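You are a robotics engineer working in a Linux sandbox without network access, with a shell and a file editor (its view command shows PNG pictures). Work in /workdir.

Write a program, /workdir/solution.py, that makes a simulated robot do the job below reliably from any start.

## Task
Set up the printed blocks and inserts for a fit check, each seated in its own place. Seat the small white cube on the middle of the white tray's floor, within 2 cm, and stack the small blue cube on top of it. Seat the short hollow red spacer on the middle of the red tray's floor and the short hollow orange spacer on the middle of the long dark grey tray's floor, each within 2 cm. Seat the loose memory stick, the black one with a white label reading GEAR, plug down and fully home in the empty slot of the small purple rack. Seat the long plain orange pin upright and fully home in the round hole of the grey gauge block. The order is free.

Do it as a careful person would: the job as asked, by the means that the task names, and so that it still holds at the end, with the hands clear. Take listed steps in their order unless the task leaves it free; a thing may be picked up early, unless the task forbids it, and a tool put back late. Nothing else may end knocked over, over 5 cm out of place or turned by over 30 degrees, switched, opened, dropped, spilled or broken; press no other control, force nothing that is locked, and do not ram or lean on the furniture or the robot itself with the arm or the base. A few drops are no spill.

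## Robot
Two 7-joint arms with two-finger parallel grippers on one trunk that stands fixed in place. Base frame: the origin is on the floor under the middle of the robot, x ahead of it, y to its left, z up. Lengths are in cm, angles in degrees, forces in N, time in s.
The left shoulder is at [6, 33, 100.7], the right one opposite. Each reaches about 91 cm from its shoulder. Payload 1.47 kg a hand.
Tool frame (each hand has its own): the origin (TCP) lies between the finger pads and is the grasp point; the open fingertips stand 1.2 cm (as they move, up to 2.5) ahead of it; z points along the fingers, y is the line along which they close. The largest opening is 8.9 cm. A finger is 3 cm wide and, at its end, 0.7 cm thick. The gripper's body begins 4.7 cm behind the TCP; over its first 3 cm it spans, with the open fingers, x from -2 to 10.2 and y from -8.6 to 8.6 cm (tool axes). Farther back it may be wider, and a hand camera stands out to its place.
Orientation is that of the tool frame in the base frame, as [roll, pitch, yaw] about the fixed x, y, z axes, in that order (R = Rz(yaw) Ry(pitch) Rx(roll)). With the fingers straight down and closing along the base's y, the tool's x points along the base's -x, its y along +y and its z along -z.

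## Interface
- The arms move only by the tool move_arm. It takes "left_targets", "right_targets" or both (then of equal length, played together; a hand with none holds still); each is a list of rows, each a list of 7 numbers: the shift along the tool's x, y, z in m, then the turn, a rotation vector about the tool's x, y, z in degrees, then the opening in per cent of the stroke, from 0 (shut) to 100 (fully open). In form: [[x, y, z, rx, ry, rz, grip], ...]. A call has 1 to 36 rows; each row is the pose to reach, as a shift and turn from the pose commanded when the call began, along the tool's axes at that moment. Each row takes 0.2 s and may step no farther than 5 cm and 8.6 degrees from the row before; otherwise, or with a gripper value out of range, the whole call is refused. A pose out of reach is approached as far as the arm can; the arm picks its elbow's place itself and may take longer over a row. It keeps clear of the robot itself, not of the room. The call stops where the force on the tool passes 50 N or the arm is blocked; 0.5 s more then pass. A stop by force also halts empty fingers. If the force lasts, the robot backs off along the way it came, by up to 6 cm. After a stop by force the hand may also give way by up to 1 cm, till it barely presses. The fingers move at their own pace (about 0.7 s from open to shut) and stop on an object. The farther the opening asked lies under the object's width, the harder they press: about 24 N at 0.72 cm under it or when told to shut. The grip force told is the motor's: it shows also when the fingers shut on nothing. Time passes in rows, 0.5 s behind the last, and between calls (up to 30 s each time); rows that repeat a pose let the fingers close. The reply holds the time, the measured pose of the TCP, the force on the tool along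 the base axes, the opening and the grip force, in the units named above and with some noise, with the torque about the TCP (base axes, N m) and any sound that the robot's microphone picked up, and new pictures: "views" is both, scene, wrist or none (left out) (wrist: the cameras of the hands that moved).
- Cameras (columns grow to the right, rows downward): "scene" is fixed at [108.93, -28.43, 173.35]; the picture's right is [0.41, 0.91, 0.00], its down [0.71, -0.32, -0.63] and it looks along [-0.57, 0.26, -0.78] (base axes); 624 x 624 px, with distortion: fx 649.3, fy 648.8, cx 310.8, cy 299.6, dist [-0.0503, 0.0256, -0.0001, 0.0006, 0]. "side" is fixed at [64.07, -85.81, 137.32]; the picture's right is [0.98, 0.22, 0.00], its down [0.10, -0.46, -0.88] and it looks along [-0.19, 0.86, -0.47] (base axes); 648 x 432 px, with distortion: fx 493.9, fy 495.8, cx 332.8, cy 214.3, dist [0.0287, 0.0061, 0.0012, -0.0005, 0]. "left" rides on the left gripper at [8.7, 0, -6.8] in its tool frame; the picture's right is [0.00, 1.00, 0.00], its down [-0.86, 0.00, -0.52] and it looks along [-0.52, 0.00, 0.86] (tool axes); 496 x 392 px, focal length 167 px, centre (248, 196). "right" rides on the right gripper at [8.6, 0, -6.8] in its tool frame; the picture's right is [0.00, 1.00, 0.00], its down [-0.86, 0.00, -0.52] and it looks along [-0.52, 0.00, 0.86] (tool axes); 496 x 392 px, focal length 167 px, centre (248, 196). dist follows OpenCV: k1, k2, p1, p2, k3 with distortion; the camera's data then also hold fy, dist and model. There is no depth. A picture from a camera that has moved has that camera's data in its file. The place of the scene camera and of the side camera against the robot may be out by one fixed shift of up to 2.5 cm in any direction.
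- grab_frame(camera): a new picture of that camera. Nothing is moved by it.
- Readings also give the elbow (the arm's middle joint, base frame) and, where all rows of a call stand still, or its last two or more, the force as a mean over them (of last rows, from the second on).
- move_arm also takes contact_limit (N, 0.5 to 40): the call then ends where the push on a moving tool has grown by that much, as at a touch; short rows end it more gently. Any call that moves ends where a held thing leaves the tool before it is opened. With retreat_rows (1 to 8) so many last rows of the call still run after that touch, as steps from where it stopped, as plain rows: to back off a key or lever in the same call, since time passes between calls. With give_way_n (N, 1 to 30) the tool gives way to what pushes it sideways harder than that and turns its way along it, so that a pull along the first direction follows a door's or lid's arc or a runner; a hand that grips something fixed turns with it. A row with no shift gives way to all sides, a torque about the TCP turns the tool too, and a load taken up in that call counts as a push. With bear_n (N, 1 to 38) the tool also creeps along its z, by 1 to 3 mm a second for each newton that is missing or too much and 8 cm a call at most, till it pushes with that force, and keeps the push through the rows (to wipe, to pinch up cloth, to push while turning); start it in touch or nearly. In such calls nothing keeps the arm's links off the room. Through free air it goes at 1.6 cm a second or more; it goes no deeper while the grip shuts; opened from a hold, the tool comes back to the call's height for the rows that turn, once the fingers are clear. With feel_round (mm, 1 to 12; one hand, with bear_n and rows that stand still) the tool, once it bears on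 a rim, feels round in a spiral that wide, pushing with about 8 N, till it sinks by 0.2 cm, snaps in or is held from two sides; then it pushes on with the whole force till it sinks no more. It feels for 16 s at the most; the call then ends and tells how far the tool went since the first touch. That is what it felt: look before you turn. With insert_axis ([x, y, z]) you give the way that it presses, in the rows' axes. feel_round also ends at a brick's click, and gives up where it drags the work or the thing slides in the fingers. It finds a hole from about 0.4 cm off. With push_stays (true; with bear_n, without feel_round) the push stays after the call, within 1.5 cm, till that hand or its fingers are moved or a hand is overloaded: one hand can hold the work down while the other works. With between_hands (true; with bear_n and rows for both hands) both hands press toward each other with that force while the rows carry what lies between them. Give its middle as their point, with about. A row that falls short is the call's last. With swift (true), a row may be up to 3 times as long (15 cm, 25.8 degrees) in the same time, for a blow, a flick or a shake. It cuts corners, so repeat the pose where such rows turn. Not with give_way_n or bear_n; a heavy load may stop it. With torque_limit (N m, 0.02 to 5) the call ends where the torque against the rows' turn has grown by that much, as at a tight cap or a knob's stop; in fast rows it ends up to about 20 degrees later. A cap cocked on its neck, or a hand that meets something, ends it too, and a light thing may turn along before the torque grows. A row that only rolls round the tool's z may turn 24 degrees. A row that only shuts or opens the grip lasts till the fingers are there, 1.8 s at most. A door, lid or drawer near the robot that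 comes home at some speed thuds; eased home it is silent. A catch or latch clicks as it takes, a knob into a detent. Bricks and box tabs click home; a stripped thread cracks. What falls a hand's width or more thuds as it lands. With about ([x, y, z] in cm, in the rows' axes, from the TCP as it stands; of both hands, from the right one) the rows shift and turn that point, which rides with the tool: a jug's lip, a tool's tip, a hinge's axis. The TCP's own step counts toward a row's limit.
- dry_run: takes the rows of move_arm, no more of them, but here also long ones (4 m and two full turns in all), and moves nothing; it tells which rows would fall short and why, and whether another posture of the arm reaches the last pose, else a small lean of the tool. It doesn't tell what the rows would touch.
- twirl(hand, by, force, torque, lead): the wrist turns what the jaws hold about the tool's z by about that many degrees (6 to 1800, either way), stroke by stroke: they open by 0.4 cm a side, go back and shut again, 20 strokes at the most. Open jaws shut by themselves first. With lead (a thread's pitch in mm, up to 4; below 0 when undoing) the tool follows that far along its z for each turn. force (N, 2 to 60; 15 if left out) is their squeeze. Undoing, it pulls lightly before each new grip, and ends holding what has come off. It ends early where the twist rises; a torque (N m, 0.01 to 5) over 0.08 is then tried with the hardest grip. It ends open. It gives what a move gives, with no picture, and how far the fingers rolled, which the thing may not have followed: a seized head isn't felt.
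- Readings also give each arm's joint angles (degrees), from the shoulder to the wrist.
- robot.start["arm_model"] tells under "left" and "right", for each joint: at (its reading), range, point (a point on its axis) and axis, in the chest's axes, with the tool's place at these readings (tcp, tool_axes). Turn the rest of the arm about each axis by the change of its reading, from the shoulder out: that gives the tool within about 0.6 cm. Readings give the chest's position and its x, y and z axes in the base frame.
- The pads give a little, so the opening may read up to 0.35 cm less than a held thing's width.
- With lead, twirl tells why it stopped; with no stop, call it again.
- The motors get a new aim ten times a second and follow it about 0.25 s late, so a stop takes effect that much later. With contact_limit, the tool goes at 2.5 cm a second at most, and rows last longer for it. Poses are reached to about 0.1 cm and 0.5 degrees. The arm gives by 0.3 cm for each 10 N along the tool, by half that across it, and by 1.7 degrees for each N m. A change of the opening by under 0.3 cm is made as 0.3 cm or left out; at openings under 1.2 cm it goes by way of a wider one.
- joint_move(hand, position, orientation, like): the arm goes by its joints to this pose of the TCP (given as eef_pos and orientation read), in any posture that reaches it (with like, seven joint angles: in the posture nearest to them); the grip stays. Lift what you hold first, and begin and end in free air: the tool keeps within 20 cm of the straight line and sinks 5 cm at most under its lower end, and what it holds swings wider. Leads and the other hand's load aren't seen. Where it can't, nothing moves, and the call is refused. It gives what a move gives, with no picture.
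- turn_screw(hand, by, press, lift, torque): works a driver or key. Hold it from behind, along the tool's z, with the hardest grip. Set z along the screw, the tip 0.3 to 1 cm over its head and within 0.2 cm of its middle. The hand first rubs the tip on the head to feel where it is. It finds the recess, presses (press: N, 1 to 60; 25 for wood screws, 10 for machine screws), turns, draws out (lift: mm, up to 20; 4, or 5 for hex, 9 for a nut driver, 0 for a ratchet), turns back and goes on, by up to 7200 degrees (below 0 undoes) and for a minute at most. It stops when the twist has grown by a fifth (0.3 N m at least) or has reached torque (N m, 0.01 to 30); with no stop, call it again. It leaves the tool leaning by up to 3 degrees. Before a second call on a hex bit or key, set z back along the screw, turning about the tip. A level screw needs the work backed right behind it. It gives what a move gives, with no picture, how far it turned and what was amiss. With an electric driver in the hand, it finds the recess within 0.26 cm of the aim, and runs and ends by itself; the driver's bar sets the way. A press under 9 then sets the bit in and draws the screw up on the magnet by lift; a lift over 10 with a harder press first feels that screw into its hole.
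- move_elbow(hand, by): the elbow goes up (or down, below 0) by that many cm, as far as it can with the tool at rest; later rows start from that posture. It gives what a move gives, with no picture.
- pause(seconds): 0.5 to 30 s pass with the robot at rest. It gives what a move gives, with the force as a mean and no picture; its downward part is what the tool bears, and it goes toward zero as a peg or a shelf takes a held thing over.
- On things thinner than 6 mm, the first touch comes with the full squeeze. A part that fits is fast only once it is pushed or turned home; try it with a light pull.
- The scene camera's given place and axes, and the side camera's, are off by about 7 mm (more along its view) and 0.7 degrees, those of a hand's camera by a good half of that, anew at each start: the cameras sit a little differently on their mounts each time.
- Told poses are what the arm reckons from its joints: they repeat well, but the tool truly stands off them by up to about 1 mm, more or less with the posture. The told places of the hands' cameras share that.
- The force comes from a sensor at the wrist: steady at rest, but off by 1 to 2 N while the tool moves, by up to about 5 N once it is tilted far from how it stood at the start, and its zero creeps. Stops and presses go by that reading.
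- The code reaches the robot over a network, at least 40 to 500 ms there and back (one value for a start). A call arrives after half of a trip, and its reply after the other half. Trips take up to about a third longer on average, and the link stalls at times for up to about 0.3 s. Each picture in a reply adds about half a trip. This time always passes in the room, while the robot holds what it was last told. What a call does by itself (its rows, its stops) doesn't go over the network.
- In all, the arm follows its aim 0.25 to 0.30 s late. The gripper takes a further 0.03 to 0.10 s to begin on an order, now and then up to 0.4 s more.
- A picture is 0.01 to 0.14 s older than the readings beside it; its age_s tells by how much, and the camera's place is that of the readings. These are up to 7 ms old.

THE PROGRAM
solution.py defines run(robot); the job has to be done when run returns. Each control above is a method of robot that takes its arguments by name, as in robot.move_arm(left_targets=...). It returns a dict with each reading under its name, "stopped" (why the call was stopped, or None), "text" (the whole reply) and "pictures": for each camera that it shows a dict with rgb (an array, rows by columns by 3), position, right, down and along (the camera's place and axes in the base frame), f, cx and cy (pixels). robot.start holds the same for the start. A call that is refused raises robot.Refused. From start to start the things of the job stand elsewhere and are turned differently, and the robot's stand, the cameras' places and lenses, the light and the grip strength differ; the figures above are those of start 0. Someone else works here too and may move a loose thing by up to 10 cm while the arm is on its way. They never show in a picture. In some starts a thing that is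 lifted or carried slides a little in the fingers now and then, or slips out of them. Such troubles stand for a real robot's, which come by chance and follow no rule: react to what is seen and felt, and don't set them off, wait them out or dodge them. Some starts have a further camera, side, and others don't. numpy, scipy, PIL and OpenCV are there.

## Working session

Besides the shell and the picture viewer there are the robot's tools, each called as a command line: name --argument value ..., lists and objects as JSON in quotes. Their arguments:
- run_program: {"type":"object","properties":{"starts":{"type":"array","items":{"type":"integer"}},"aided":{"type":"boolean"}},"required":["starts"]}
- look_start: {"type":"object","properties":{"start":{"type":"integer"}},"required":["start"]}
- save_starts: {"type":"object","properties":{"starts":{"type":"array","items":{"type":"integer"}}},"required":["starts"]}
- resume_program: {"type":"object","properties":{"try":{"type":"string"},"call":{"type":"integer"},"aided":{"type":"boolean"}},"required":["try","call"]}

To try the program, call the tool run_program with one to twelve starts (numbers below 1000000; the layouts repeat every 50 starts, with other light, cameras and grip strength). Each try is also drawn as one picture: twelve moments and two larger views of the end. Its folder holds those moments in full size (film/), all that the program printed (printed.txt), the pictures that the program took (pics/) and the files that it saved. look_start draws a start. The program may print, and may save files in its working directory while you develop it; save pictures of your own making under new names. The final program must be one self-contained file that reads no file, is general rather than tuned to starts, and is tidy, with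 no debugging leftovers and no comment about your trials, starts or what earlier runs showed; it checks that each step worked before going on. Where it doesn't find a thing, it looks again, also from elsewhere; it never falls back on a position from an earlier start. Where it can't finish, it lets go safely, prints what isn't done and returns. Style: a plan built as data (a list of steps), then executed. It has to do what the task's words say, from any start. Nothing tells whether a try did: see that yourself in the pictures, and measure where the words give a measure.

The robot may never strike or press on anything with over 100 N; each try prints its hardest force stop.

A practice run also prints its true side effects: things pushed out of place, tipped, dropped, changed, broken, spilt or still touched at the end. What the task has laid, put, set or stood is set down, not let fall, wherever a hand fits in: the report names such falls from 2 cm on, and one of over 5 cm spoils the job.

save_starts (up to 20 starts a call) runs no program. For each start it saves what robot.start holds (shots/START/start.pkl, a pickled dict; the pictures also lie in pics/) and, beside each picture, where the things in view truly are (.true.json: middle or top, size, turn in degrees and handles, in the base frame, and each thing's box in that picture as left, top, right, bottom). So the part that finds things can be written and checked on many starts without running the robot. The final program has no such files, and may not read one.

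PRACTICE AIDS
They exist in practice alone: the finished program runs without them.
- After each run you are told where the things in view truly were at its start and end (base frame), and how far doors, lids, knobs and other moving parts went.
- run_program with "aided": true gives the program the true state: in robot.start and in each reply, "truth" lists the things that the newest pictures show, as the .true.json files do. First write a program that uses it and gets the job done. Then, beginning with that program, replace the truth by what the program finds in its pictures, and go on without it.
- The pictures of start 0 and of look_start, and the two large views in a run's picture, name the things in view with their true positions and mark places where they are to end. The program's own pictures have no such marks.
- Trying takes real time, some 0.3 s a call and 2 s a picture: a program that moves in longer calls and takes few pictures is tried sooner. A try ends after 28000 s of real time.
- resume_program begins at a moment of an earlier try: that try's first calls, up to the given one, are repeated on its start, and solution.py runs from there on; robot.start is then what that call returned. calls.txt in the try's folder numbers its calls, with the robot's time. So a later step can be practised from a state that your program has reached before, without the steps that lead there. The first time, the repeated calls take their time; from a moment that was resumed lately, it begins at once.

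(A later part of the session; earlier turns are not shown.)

```bash
cd /workdir && cat parts/d_job.py
```

```text
# --------------------------------------------------------------------------------------- planning

HOVER = 7.0                         # a hand looks from this high over where it takes a thing
SKIM = 0.2                          # the fingers stay this far over what a lying thing rests on
PLAYS = (1.1, 0.7, 0.3)             # gaps to choose from between each finger and the thing
WIDE_PLAY = 1.9                     # and the gap round one that may lean
SHIFTS = (0, -0.6, 0.6, -1.1, 1.1)  # and how far the fingers may stand off its middle where it is cramped
EASY_REACH = 48.0                   # so far from its shoulder, a hand can lean any way
WIDE_TURN = 120                     # a wider turn is made with the fingers down, where the wrist cannot flip over
ANY_HEADING = tuple(range(0, 360, 15))


@dataclass(frozen=True)
class Goal:
    """The poses, all equally good, in which a thing may end."""
    poses: list
    depth: float = 0.0              # how far it then is down a hole


@dataclass(frozen=True)
class Load:
    """A thing in a hand."""
    name: str
    hold: Pose

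    @cached_property
    def corners(self):
        return self.hold.place(KINDS[self.name].corners)

    @cached_property
    def width(self):
        return round(float(np.ptp(self.corners[:, 1])), 1)

    @property
    def outline(self):
        return np.vstack([hand_points(self.width), self.corners])


@dataclass(frozen=True)
class Route:
    """One way for one arm to bring a thing to its goal."""
    arm: Arm
    load: Load
    play: float
    pick: Pose                      # the hand's pose at the beginning
    leave: Pose                     # and at the end
    cost: float


def same_poses(kind, pose):
    """The poses that describe a resting thing just as well."""
    if pose.lying:
        return [pose, replace(pose, heading=pose.heading + 180, lean=-pose.lean if kind.period else pose.lean)]
    return [replace(pose, heading=pose.heading + turn) for turn in range(0, 360, kind.period or 15)]


@cache
def grips(name, resting, stand_up):
    """For each way to turn the hand to a thing that rests at this lean: its grips as cost, load and play, best first.

    A thing is stood up from a grip near its head. Any other may be taken askew or by its ends as a last resort.
    """
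    kind, pose = KINDS[name], Pose(np.zeros(3), 0, resting)
    if stand_up:
        manners = [(0, lean) for lean in (45, 50, 55, 60) if resting > 0]
    else:
        manners = [(0, lean) for lean in (0, 15, 30, 40)] + [(90 if pose.lying else 45, 0)]
    groups = []
    for twist, lean in manners:
        sin, cos = np.sin(np.radians(lean)), np.cos(np.radians(lean))
        up = (SKIM if pose.lying else kind.bare) + FINGER_HALF_WIDTH * sin - kind.half_height(resting)
        ahead = kind.size[2] / 2 - kind.bare - FINGER_HALF_WIDTH * cos if stand_up else 1.1 * sin
        centred, group = Load(name, Pose(np.zeros(3), -twist, resting - lean)), []
        for shift in SHIFTS[:1] if stand_up else SHIFTS:
            tips = Pose((ahead + shift * (1 - sin)) * level(twist) + up * UP, twist, lean)
            hand = tips.moved(finger_tip(centred.width) * tips.axes[:, 2])
            load = Load(name, centred.hold.moved(hand.local(pose.at)))
            group += [(0.5 / play + 1.3 * abs(shift) + 2.5 * bool(twist), load, play) for play in PLAYS]
        groups.append(sorted(group, key=first))
    return groups


def tightness(terrain, load, pose, play, depth=0.0):
    """How cramped a hand is with its fingers about a resting thing; infinite if either does not fit there."""
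    kind = KINDS[load.name]
    body = pose.raised(depth + 0.3).place(np.vstack([kind.corners * [0.6, 0.6, 1], [0, 0, -kind.size[2] / 2]]))
    room = terrain.room(pose.carrier(load.hold).place(hand_points(load.width + 2 * play)))
    return 0.6 / room if room and (body[:, 2] > terrain.heights[cells(body)]).all() else np.inf


def roomiest(terrain, pose, group):
    """The grip of a group that is best among what stands round the thing."""
    best = np.inf, None, None
    for cost, load, play in group:
        if cost < best[0]:
            best = min(best, (cost + tightness(terrain, load, pose, play), load, play), key=first)
    return best


def endings(terrain, arm, load, goal, leeway=0.0):
    """The poses of a goal in which an arm can leave its load, with their costs, best first.

    The leeway is how much of the hand's margin may be given up.
    """
    found = []
    for pose in goal.poses:
        hand = pose.carrier(load.hold)
        strain = max(arm.strain(hand), arm.strain(hand.raised(HOVER + goal.depth)))
        if strain < np.inf and abs(hand.lean) < 65:
            found.append((strain + tightness(terrain, load, pose.raised(leeway), PLAYS[-1] - leeway, goal.depth), pose))
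    return sorted((entry for entry in found if entry[0] < np.inf), key=first)


def routes(terrain, arms, name, start, goal):
    """The ways to bring a thing from where it rests to a goal with one grip, best first."""
    stand_up = start.lying and not goal.poses[0].lying
    liked_lean = 50 if stand_up else 10 if goal.depth else 30
    best_endings = cache(lambda arm, load: endings(terrain, arm, load, goal)[:2])
    found = []
    for pose in same_poses(KINDS[name], start):
        for group in grips(name, pose.lean, stand_up):
            tight, load, play = roomiest(terrain, pose, group)
            for arm in arms if load else ():
                pick, now = arm.unwound(pose.carrier(load.hold)), arm.pose
                strain = max(arm.strain(pick), arm.strain(pick.raised(HOVER)))
                detour = (abs(pick.heading - now.heading) / 60 + abs(pick.lean - now.lean) / 30
                          + np.linalg.norm(pick.at - now.at) / 50)
                cost = tight + strain + abs(pick.lean - liked_lean) / 20 + min(detour, 0.8)
                if cost < np.inf:
                    found += [Route(arm, load, play, pick, end.carrier(load.hold), cost + more)
                              for more, end in best_endings(arm, load)]
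    return sorted(found, key=lambda route: route.cost)


def drawn_in(arm, pose):
    """This pose, brought to where the arm reaches it at any lean with its wrist bent, but kept over the bench."""
    out = (pose.at - arm.shoulder) * [1, 1, 0]
    ahead = max(out[0] * min(1, EASY_REACH / np.linalg.norm(out)), min(out[0], 0.75 * EASY_REACH))
    aside = np.sign(out[1]) * min(abs(out[1]), np.sqrt(max(0, EASY_REACH ** 2 - ahead ** 2)))
    return Pose(pose.at - out + [ahead, aside, 0], pose.heading, min(pose.lean, 25))


def way(terrain, arm, start, target, load=None):
    """The poses on the way to a target, clear of everything.

    An empty hand crosses at one height. A load goes slowly, and only as high as it must, so that a fall is short.
    """
    points, pace, slope = (load.outline, 1.5, 0.6) if load else (hand_points(OPEN), 3.0, 0)

    def through(*stops):
        return [pose for a, b in zip(stops, stops[1:]) for pose in a.way_to(b, pace, 6)]

    target = arm.unwound(target)
    turning = [replace(pose, lean=0) for pose in (start, target) if abs(target.heading - start.heading) > WIDE_TURN]
    across = [start, *through(start, *turning, target)]
    if any(arm.strain(pose) == np.inf for pose in across):
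        across = [start, *through(start, *(drawn_in(arm, pose) for pose in (start, *turning, target)), target)]
    needed = np.array([pose.at[2] + terrain.lift_needed(pose.place(points), bool(load)) for pose in across])
    order = np.arange(len(across))
    heights = (needed - slope * pace * abs(order - order[:, None])).max(1)
    across = [pose.raised(max(0, height - pose.at[2])) for pose, height in zip(across, heights)]
    return through(start, across[0]) + across[1:] + through(across[-1], target)


# ---------------------------------------------------------------------------------------- the job

# Where the hands look from at first: ahead, aside and over the bench, heading (the left hand's) and lean.
SURVEY = [(44, 32, 26, -90, 20), (36, 24, 26, 0, 35)]
# Where they look for a thing that is lost, once its last place has shown nothing.
SWEEP = [(x, y) for y in (0, -25, 25, -48, 48) for x in (42, 62)]
# Where a plug is tried, across and along the slot from where that was seen.
TAPS = sorted(((0.18 * i, 0.22 * j) for i in range(-5, 6) for j in range(-1, 2)),
              key=lambda tap: np.hypot(tap[0], 2 * tap[1]))


class Job:
    def __init__(self, robot):
        self.arms = [Arm(robot, "left"), Arm(robot, "right")]
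        self.outsets = [arm.pose for arm in self.arms]
        self.scene = Scene(self.arms, [View(arm) for arm in self.arms])
        self.load = self.carrier = None     # what is being carried, and by which arm

    # Moving about

    def load_of(self, arm):
        return self.load if arm is self.carrier else None

    def clear_pose(self, arm, pose):
        """This pose, raised till the hand is well clear of everything."""
        load = self.load_of(arm)
        points = pose.place(load.outline if load else hand_points(OPEN))
        return pose.raised(max(0, self.scene.terrain().lift_needed(points, bool(load))))

    def way(self, arm, target):
        return way(self.scene.terrain(), arm, arm.pose, target, self.load_of(arm))

    def travel(self, arm, target):
        arm.go(self.way(arm, target))

    def park(self, arm):
        spot = Pose(arm.shoulder * [1, 1, 0] + [21, 19 * arm.side, self.scene.bench + 30], 0, 10)
        if np.linalg.norm(arm.pose.at - spot.at) > 3:
            self.travel(arm, spot)
        arm.untangle()

    def stand_clear(self):
        for arm in self.arms:
            self.park(arm)

    def make_way_for(self, arm):
        for other in self.arms:
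            if other is not arm:
                self.park(other)

    def reach(self, options):
        """Of options given as cost, arm and pose, goes to the best that is in reach; returns its arm and pose."""
        for cost, arm, pose in sorted(options, key=first):
            if cost < np.inf:
                self.make_way_for(arm)
                if arm.can_follow(self.way(arm, pose)):
                    self.travel(arm, pose)
                    return arm, arm.unwound(pose)
        return None, None

    # Looking

    def look(self, arm):
        view = arm.look()
        self.scene.balance([view])
        return view

    @property
    def in_hand(self):
        return {self.load.name: self.carrier.pose.carried(self.load.hold)} if self.load else {}

    def check(self, name, view):
        self.scene.check(name, view, self.in_hand)
        return name in self.scene.tracks

    def inspect(self, point, aside=0):
        """Takes a close view of a point on the bench, with whichever hand suits; None if neither gets there."""
        options = []
        for arm in self.arms:
            heading = arm.bearing(point)
            over = np.array([*point[:2], self.scene.bench + 23]) + aside * level(heading + 90)
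            for lean, back in ((30, 3), (10, -3), (40, 10), (45, 20)):
                eye = Pose(over - back * level(heading), heading, lean)
                hand = self.clear_pose(arm, eye.moved(-eye.axes @ CAMERA))
                cost = arm.strain(hand) + abs(back - 3) / 5 + (hand.place(CAMERA)[2] - eye.at[2]) / 3
                options.append((cost + np.linalg.norm(hand.at - arm.pose.at) / 40, arm, hand))
        arm, _ = self.reach(options)
        return arm and self.look(arm)

    def searching_views(self, names):
        """Yields close views, first round where these things should be and then everywhere, till all are found."""
        leads = [(self.scene.last[name].at, aside) for name in names if name in self.scene.last for aside in (-7, 7, 0)]
        for point, aside in leads + [(point, 0) for point in SWEEP]:
            if set(names) & set(self.scene.missing) and (view := self.inspect(point, aside)):
                yield view

    def survey(self):
        """Finds everything that is not tracked yet, and maps the rest of the bench."""
        scene, views = self.scene, []
        for arm, outset in zip(self.arms, self.outsets):
            stands = [Pose(np.array([ahead, aside * arm.side, scene.bench + height]), heading * arm.side, lean)
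                      for ahead, aside, height, heading, lean in SURVEY]
            for stand in (outset, *stands):
                self.travel(arm, stand)
                views.append(arm.look())
        scene.balance(views)
        if not scene.tracks:
            scene.calibrate(views)
        scene.discover([name for name in scene.missing if KINDS[name].bare is None], views)
        for base, _ in HOMES.values():
            if (pose := scene.poses.get(base) or scene.last.get(base)) and (view := self.inspect(pose.at)):
                views.append(view)
        scene.discover(scene.missing, views)
        for view in self.searching_views(scene.missing):
            views.append(view)
            scene.discover(scene.missing, views)

    def locate(self, name):
        """The pose of a thing, which is searched for if it is not known."""
        views = []
        for view in self.searching_views([name]):
            if views and not self.scene.find(name, view, views, self.in_hand):
                if name in ON_EDGE and self.scene.find(ON_EDGE[name], view, views, self.in_hand):
                    self.push_over(name)
                    raise Mishap(f"the {name} lay on its narrow side")
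            views.append(view)
        if name not in self.scene.tracks:
            raise DeadEnd(f"the {name} is nowhere to be seen")
        return self.scene.poses[name]

    def review(self, *names):
        """Looks once more at those of these things that are taken to be in a known place."""
        view = None
        for name in names:
            if pose := self.scene.poses.get(name):
                if view is None or np.linalg.norm((view.at - pose.at)[:2]) > 12:
                    view = self.inspect(pose.at, aside=6)
                if view:
                    self.check(name, view)

    # Choosing how to move a thing

    def risk(self, poses, load):
        """The cost of carrying a load so high that it would have a long fall."""
        height = max(pose.place(load.hold.at)[2] for pose in poses) - self.scene.bench
        return max(0, height - TALL) / 3

    def route(self, name, goal):
        """The best route that its arm can really follow, or None. One that a hand is already over is favoured."""
        start = self.locate(name)
        terrain, around = self.scene.terrain(without=[name]), self.scene.terrain()
        found = [(route.cost - 5 * route.arm.is_over(route.pick), route)
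                 for route in routes(terrain, self.arms, name, start, goal)]
        options = []
        for cost, route in sorted(found, key=first)[:40]:
            carry = way(terrain, route.arm, route.pick, route.leave, route.load)
            options.append((cost + self.risk(carry, route.load), route, carry))
        for _, route, carry in sorted(options, key=first)[:20]:
< truncated lines 323-340 >
...elf.scene.free_spots(name):
            for heading, lean in rests:
                rest = Pose(spot + [0, 0, kind.half_height(lean)], heading, lean)
                there = Goal(same_poses(kind, rest) if lean else [replace(rest, heading=turn) for turn in ANY_HEADING])
                to = routes(terrain, self.arms, name, start, there)
                if on := to and routes(terrain, self.arms, name, rest, goal):
                    found.append((to[0].cost + on[0].cost, there))
        return next((there for _, there in sorted(found, key=first)[:4] if self.route(name, there)), None)

    def blocker(self, name, goal):
        """A loose thing without which this one could be brought to its goal, or None."""
        start = self.locate(name)

        def possible(*without):
            return routes(self.scene.terrain(without), self.arms, name, start, goal)

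        loose = [other for other in self.scene.tracks if other != name and KINDS[other].bare]
        return None if possible(name) else next((other for other in loose if possible(name, other)), None)

    def prepare(self, name, goal):
        """Sees to it that one grip will do: by a fresh posture, by way of a place on the bench, or by making room."""
        if self.route(name, goal):
            return
        self.stand_clear()
        if self.route(name, goal):
            return
        if there := self.relay(name, goal):
            self.fetch(name, there)
            self.set_down(lambda: there)
        elif other := self.blocker(name, goal):
            aside = self.spare_goal(other)
            self.fetch(other, aside)
            self.set_down(lambda: aside)
        else:
            raise DeadEnd(f"no grip on the {name} suits")

    # Taking and leaving

    def fetch(self, name, goal):
        """Picks a thing up, in a hold that suits the goal, once a look from over it has shown where it is."""
        seen_by = None
        for _ in range(5):
            route = self.route(name, goal)
            if route is None:
                raise Mishap(f"no grip on the {name} suits where it is now")
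            arm = route.arm
            if seen_by is arm and arm.is_over(route.pick):
                return self.take(route)
            self.travel(arm, self.clear_pose(arm, route.pick.raised(HOVER)))
            seen_by = arm if self.check(name, self.look(arm)) else None
        raise Mishap(f"the {name} does not stay put")

    def take(self, route):
        """Goes down round a thing and lifts it. For a lying one, the fingers first feel for what it lies on."""
        arm, name, width = route.arm, route.load.name, route.load.width
        lying = self.scene.poses[name].lying
        arm.opening = width + 2 * route.play
        gap = SKIM + (finger_tip(width) - finger_tip(arm.opening)) * route.pick.axes[2, 2]
        arm.move(route.pick.raised(arm.pose.at[2] - route.pick.at[2]))
        self.scene.forget(name)
        touch = arm.lower(route.pick, past=gap + 0.7 if lying else 0)
        if touch is not None and touch + gap > 0.6:
            raise Mishap(f"the fingers met something over the {name}")
        if touch is not None or lying:
            arm.move(route.pick.raised(0 if touch is None else touch + gap))
        arm.close_on(width)
        if not arm.holds(width):
            raise Mishap(f"the fingers did not close on the {name}")
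        self.load, self.carrier = route.load, arm
        arm.rise(CLEARANCE)

    def check_grip(self):
        if not self.carrier.holds(self.load.width):
            raise Mishap(f"the {self.load.name} is no longer in the fingers")

    def ending(self, goal):
        """The pose in which the load is best left, and the hand's pose for that."""
        arm, terrain, options = self.carrier, self.scene.terrain(), []
        for cost, end in endings(terrain, arm, self.load, goal, leeway=0.25):
            hand = arm.unwound(end.carrier(self.load.hold))
            carry = way(terrain, arm, arm.pose, hand.raised(goal.depth + 2), self.load)
            turning = min(abs(wrap(hand.heading - arm.pose.heading)) / 30, 0.8)
            options.append((cost + turning + self.risk(carry, self.load), end, hand, carry))
        self.make_way_for(arm)
        for _, end, hand, carry in sorted(options, key=first)[:8]:
            if arm.can_follow(carry, [hand]):
                return end, hand
        raise Mishap(f"the {self.load.name} cannot be left at its goal")

    def bring(self, goal_of, base=None):
        """Carries the load over its goal, checking its hold and its base there; returns its ending."""
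        arm, name = self.carrier, self.load.name
        looked_at = None
        for _ in range(5):
            goal = goal_of()
            end, hand = self.ending(goal)
            over = hand.raised(goal.depth + 2)
            if looked_at and len(looked_at.way_to(over, 1.5, 10)) == 1:
                self.travel(arm, over)
                self.check_grip()
                return end, hand
            self.travel(arm, self.clear_pose(arm, over.moved(-3.5 * level(over.heading) * (over.lean > -10))))
            view = self.look(arm)
            self.check_grip()
            self.load = Load(name, self.scene.hold_seen(name, self.load.hold, view))
            looked_at = over if base is None or self.check(base, view) else None
        raise Mishap(f"the {name} could not be lined up")

    def release(self, end, play=PLAYS[-1]):
        """Lets go of the load, which rests in about this pose, and checks it from above."""
        arm, name = self.carrier, self.load.name
        self.check_grip()
        self.scene.last[name] = end
        arm.grip(self.load.width + 2 * play)
        self.load = None
        arm.rise(HOVER)
        arm.grip(OPEN)
        self.check(name, self.look(arm))

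    def set_down(self, goal_of, base=None):
        """Lowers the load till it stands, and lets go."""
        end, hand = self.bring(goal_of, base)
        touch = self.carrier.lower(hand, past=0.8)
        if touch is None or touch > 1.0:
            raise Mishap(f"the {self.load.name} did not touch down where it should")
        self.release(end)

    def push_home(self, end):
        self.carrier.lower(self.carrier.pose, past=0.6, force=8)
        self.release(end)

    def straddle(self, load, pose):
        """Lowers open fingers round a thing that rests in this pose; returns their arm, or None if there is no room."""
        terrain, opening = self.scene.terrain(without=[load.name]), load.width + 2 * WIDE_PLAY
        hands = [same.carrier(load.hold) for same in same_poses(KINDS[load.name], pose)]
        rooms = [terrain.room(hand.place(hand_points(opening))) for hand in hands]
        arm, over = self.reach([(arm.strain(hand) + 0.6 / room + (arm is not self.carrier), arm, hand.raised(HOVER))
                                for hand, room in zip(hands, rooms) if room for arm in self.arms])
        if arm:
            self.scene.forget(load.name)
            arm.grip(opening)
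            if arm.lower(over.raised(-HOVER)) is not None:
                raise Mishap(f"the fingers met something over the {load.name}")
        return arm

    def square_up(self, name, end):
        """Pinches a thing that has play in its slot by its flat faces, so that it is left upright."""
        load = Load(name, Pose(-finger_tip(0) * UP, 90))
        if arm := self.straddle(load, end):
            arm.close_on(load.width)
            self.load, self.carrier = load, arm
            self.release(end, WIDE_PLAY)

    def push_over(self, name):
        """Lays a thing flat that rests on its narrow side, with a rising stroke of one finger."""
        pose = self.scene.poses[ON_EDGE[name]]
        arm = self.straddle(Load(ON_EDGE[name], Pose(np.array([0, -1, -finger_tip(0)]), 0, 90)), pose)
        self.scene.forget(ON_EDGE[name])
        self.scene.last[name] = pose
        if arm:
            stroke = WIDE_PLAY * arm.pose.axes @ [0, 1, 0.45]
            arm.follow(arm.pose.way_to(arm.pose.moved(stroke), 0.2, 3), contact_limit=3.5)
            arm.rise(HOVER)
            arm.grip(OPEN)

    def tap_in(self, goal_of, base):
        """Tries the slot with light taps, at the likeliest places first, till the load sinks past the rim."""
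        end, hand = self.bring(goal_of, base)
        arm, depth = self.carrier, goal_of().depth
        rim = depth
        for across, along in TAPS[:5] + TAPS:
            aim = hand.moved(across * level(hand.heading) + along * level(hand.heading + 90))
            arm.move(aim.raised(arm.pose.at[2] - aim.at[2]))
            touch = arm.lower(aim, past=0.6, slow=rim + 0.6)
            self.check_grip()
            if touch is None:
                break
            if touch < rim - depth / 2:
                name = self.load.name
                self.push_home(end)
                return self.square_up(name, end)
            rim = max(rim, touch)
            arm.rise(depth + 0.4)
        raise Mishap(f"the {self.load.name} found no way into the {base}")

    def feel_in(self, goal_of, base):
        """Lets the load feel its way into the hole, and pushes it home."""
        end, hand = self.bring(goal_of, base)
        arm, depth = self.carrier, goal_of().depth
        touch = arm.lower(hand, past=0.6, slow=depth + 0.7)
        self.check_grip()
        if touch is not None and 0.4 < touch < depth + 0.6:
            arm.stand(3, bear_n=10, feel_round=4, insert_axis=(-arm.tool_axes[2]).tolist())
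        if arm.pose.at[2] > hand.at[2] + depth / 3:
            raise Mishap(f"the {self.load.name} did not go down the {base}")
        self.push_home(end)

    def still_held(self):
        """Checks the load, if there is one; if it is gone, notes where it should have come down."""
        if self.load:
            arm, name = self.carrier, self.load.name
            arm.stand(2)
            if not arm.holds(self.load.width):
                lean = KINDS[name].leans[0]
                height = self.scene.bench + KINDS[name].half_height(lean)
                self.scene.last[name] = Pose(np.array([*arm.pose.at[:2], height]), 0, lean)
                self.load = None
        return self.load is not None

    def lay_down(self):
        """Lowers the load onto the bare bench, whichever way up it is."""
        arm = self.carrier
        with reported("moving aside"):
            spot = min(self.scene.free_spots(self.load.name), key=lambda spot: np.linalg.norm(spot - arm.shoulder))
            self.travel(arm, self.clear_pose(arm, Pose(spot, arm.bearing(spot), 15)))
        arm.lower(arm.pose.raised(self.scene.bench - arm.pose.place(self.load.corners)[:, 2].min()), past=1.0)
        self.scene.last[self.load.name], self.load = arm.pose.carried(self.load.hold), None

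    def recover(self):
        """Puts down what is still held, and leaves the hands open and clear of the bench."""
        for _ in range(2):
            if self.still_held():
                with reported("putting down"):
                    self.carrier.rise(4)
                    aside = self.spare_goal(self.load.name)
                    self.set_down(lambda: aside)
        if self.still_held():
            self.lay_down()
        for arm in self.arms:
            if arm.opening < OPEN:
                arm.grip(min(OPEN, max(arm.opening, float(arm.read("grip_width")) + 2 * PLAYS[-1])))
                arm.rise(max(0, self.scene.bench + 15 - arm.pose.at[2]))
                arm.grip(OPEN)

    # Steps

    def goal(self, step):
        base = self.locate(step.base)
        at = base.place(step.spot) + [0, 0, KINDS[step.thing].half_height(0) - step.depth]
        return Goal([Pose(at, base.heading + turn) for turn in step.turns], step.depth)

    def done(self, step):
        if step.thing not in self.scene.tracks or step.base not in self.scene.tracks:
            return False
        pose = self.scene.poses[step.thing]
        miss = pose.at - self.goal(step).poses[0].at
        return np.hypot(*miss[:2]) < step.within and abs(miss[2]) < 0.3 and not pose.lying

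    def perform(self, step):
        self.locate(step.thing)
        goal = self.goal(step)
        if self.done(step):
            return
        self.prepare(step.thing, goal)
        self.fetch(step.thing, goal)
        try:
            step.seat(self, lambda: self.goal(step), step.base)
        except Mishap:
            if not self.still_held():
                raise
            self.carrier.rise(step.depth + 2)
            step.seat(self, lambda: self.goal(step), step.base)

    def attempt(self, step):
        for _ in range(5):
            if self.done(step):
                return
            try:
                self.perform(step)
            except Mishap as mishap:
                print(f"{step.thing}: {mishap}")
                self.recover()
                if isinstance(mishap, DeadEnd):
                    return
                self.review(step.thing, step.base)


@dataclass(frozen=True)
class Step:
    thing: str
    base: str                       # what it is to stand on or in
    spot: tuple                     # where on that, in the base's own axes
    seat: Callable
    within: float                   # how far off the spot it may be found to count as done
    depth: float = 0.0              # how far it goes down a hole there
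    turns: tuple = ANY_HEADING      # the headings that it may have against its base


def tray_middle(name):
    return 0, 0, KINDS[name].parts[0].floor


PLAN = [
    Step("white cube", "white tray", tray_middle("white tray"), Job.set_down, within=1.2),
    Step("blue cube", "white cube", (0, 0, 1), Job.set_down, within=0.6),
    Step("red spacer", "red tray", tray_middle("red tray"), Job.set_down, within=1.2),
    Step("orange spacer", "dark tray", tray_middle("dark tray"), Job.set_down, within=1.2),
    Step("stick", "rack", (*SLOT, 0.7), Job.tap_in, within=0.8, depth=1.0, turns=(0, 180)),
    Step("pin", "gauge", (0, 0, 1.75), Job.feel_in, within=0.6, depth=3.0),
]


def run(robot):
    """Works through the plan. For what is then left undone, the bench is surveyed anew."""
    job = Job(robot)
    for _ in range(3):
        with reported("survey"):
            job.survey()
        for step in PLAN:
            with reported(step.thing):
                if all(job.done(earlier) for earlier in PLAN if earlier.thing == step.base):
                    job.attempt(step)
            with reported("letting go"):
                job.recover()
        for step in reversed(PLAN):
            with reported("review"):
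                job.review(step.thing, step.base)
        with reported("standing clear"):
            job.stand_clear()
        undone = [step.thing for step in PLAN if not job.done(step)]
        if not undone:
            break
        job.scene.keep_only([name for step in PLAN if job.done(step) for name in (step.thing, step.base)])
    print(f"Not done: {', '.join(undone)}." if undone else "Everything is seated.")
```

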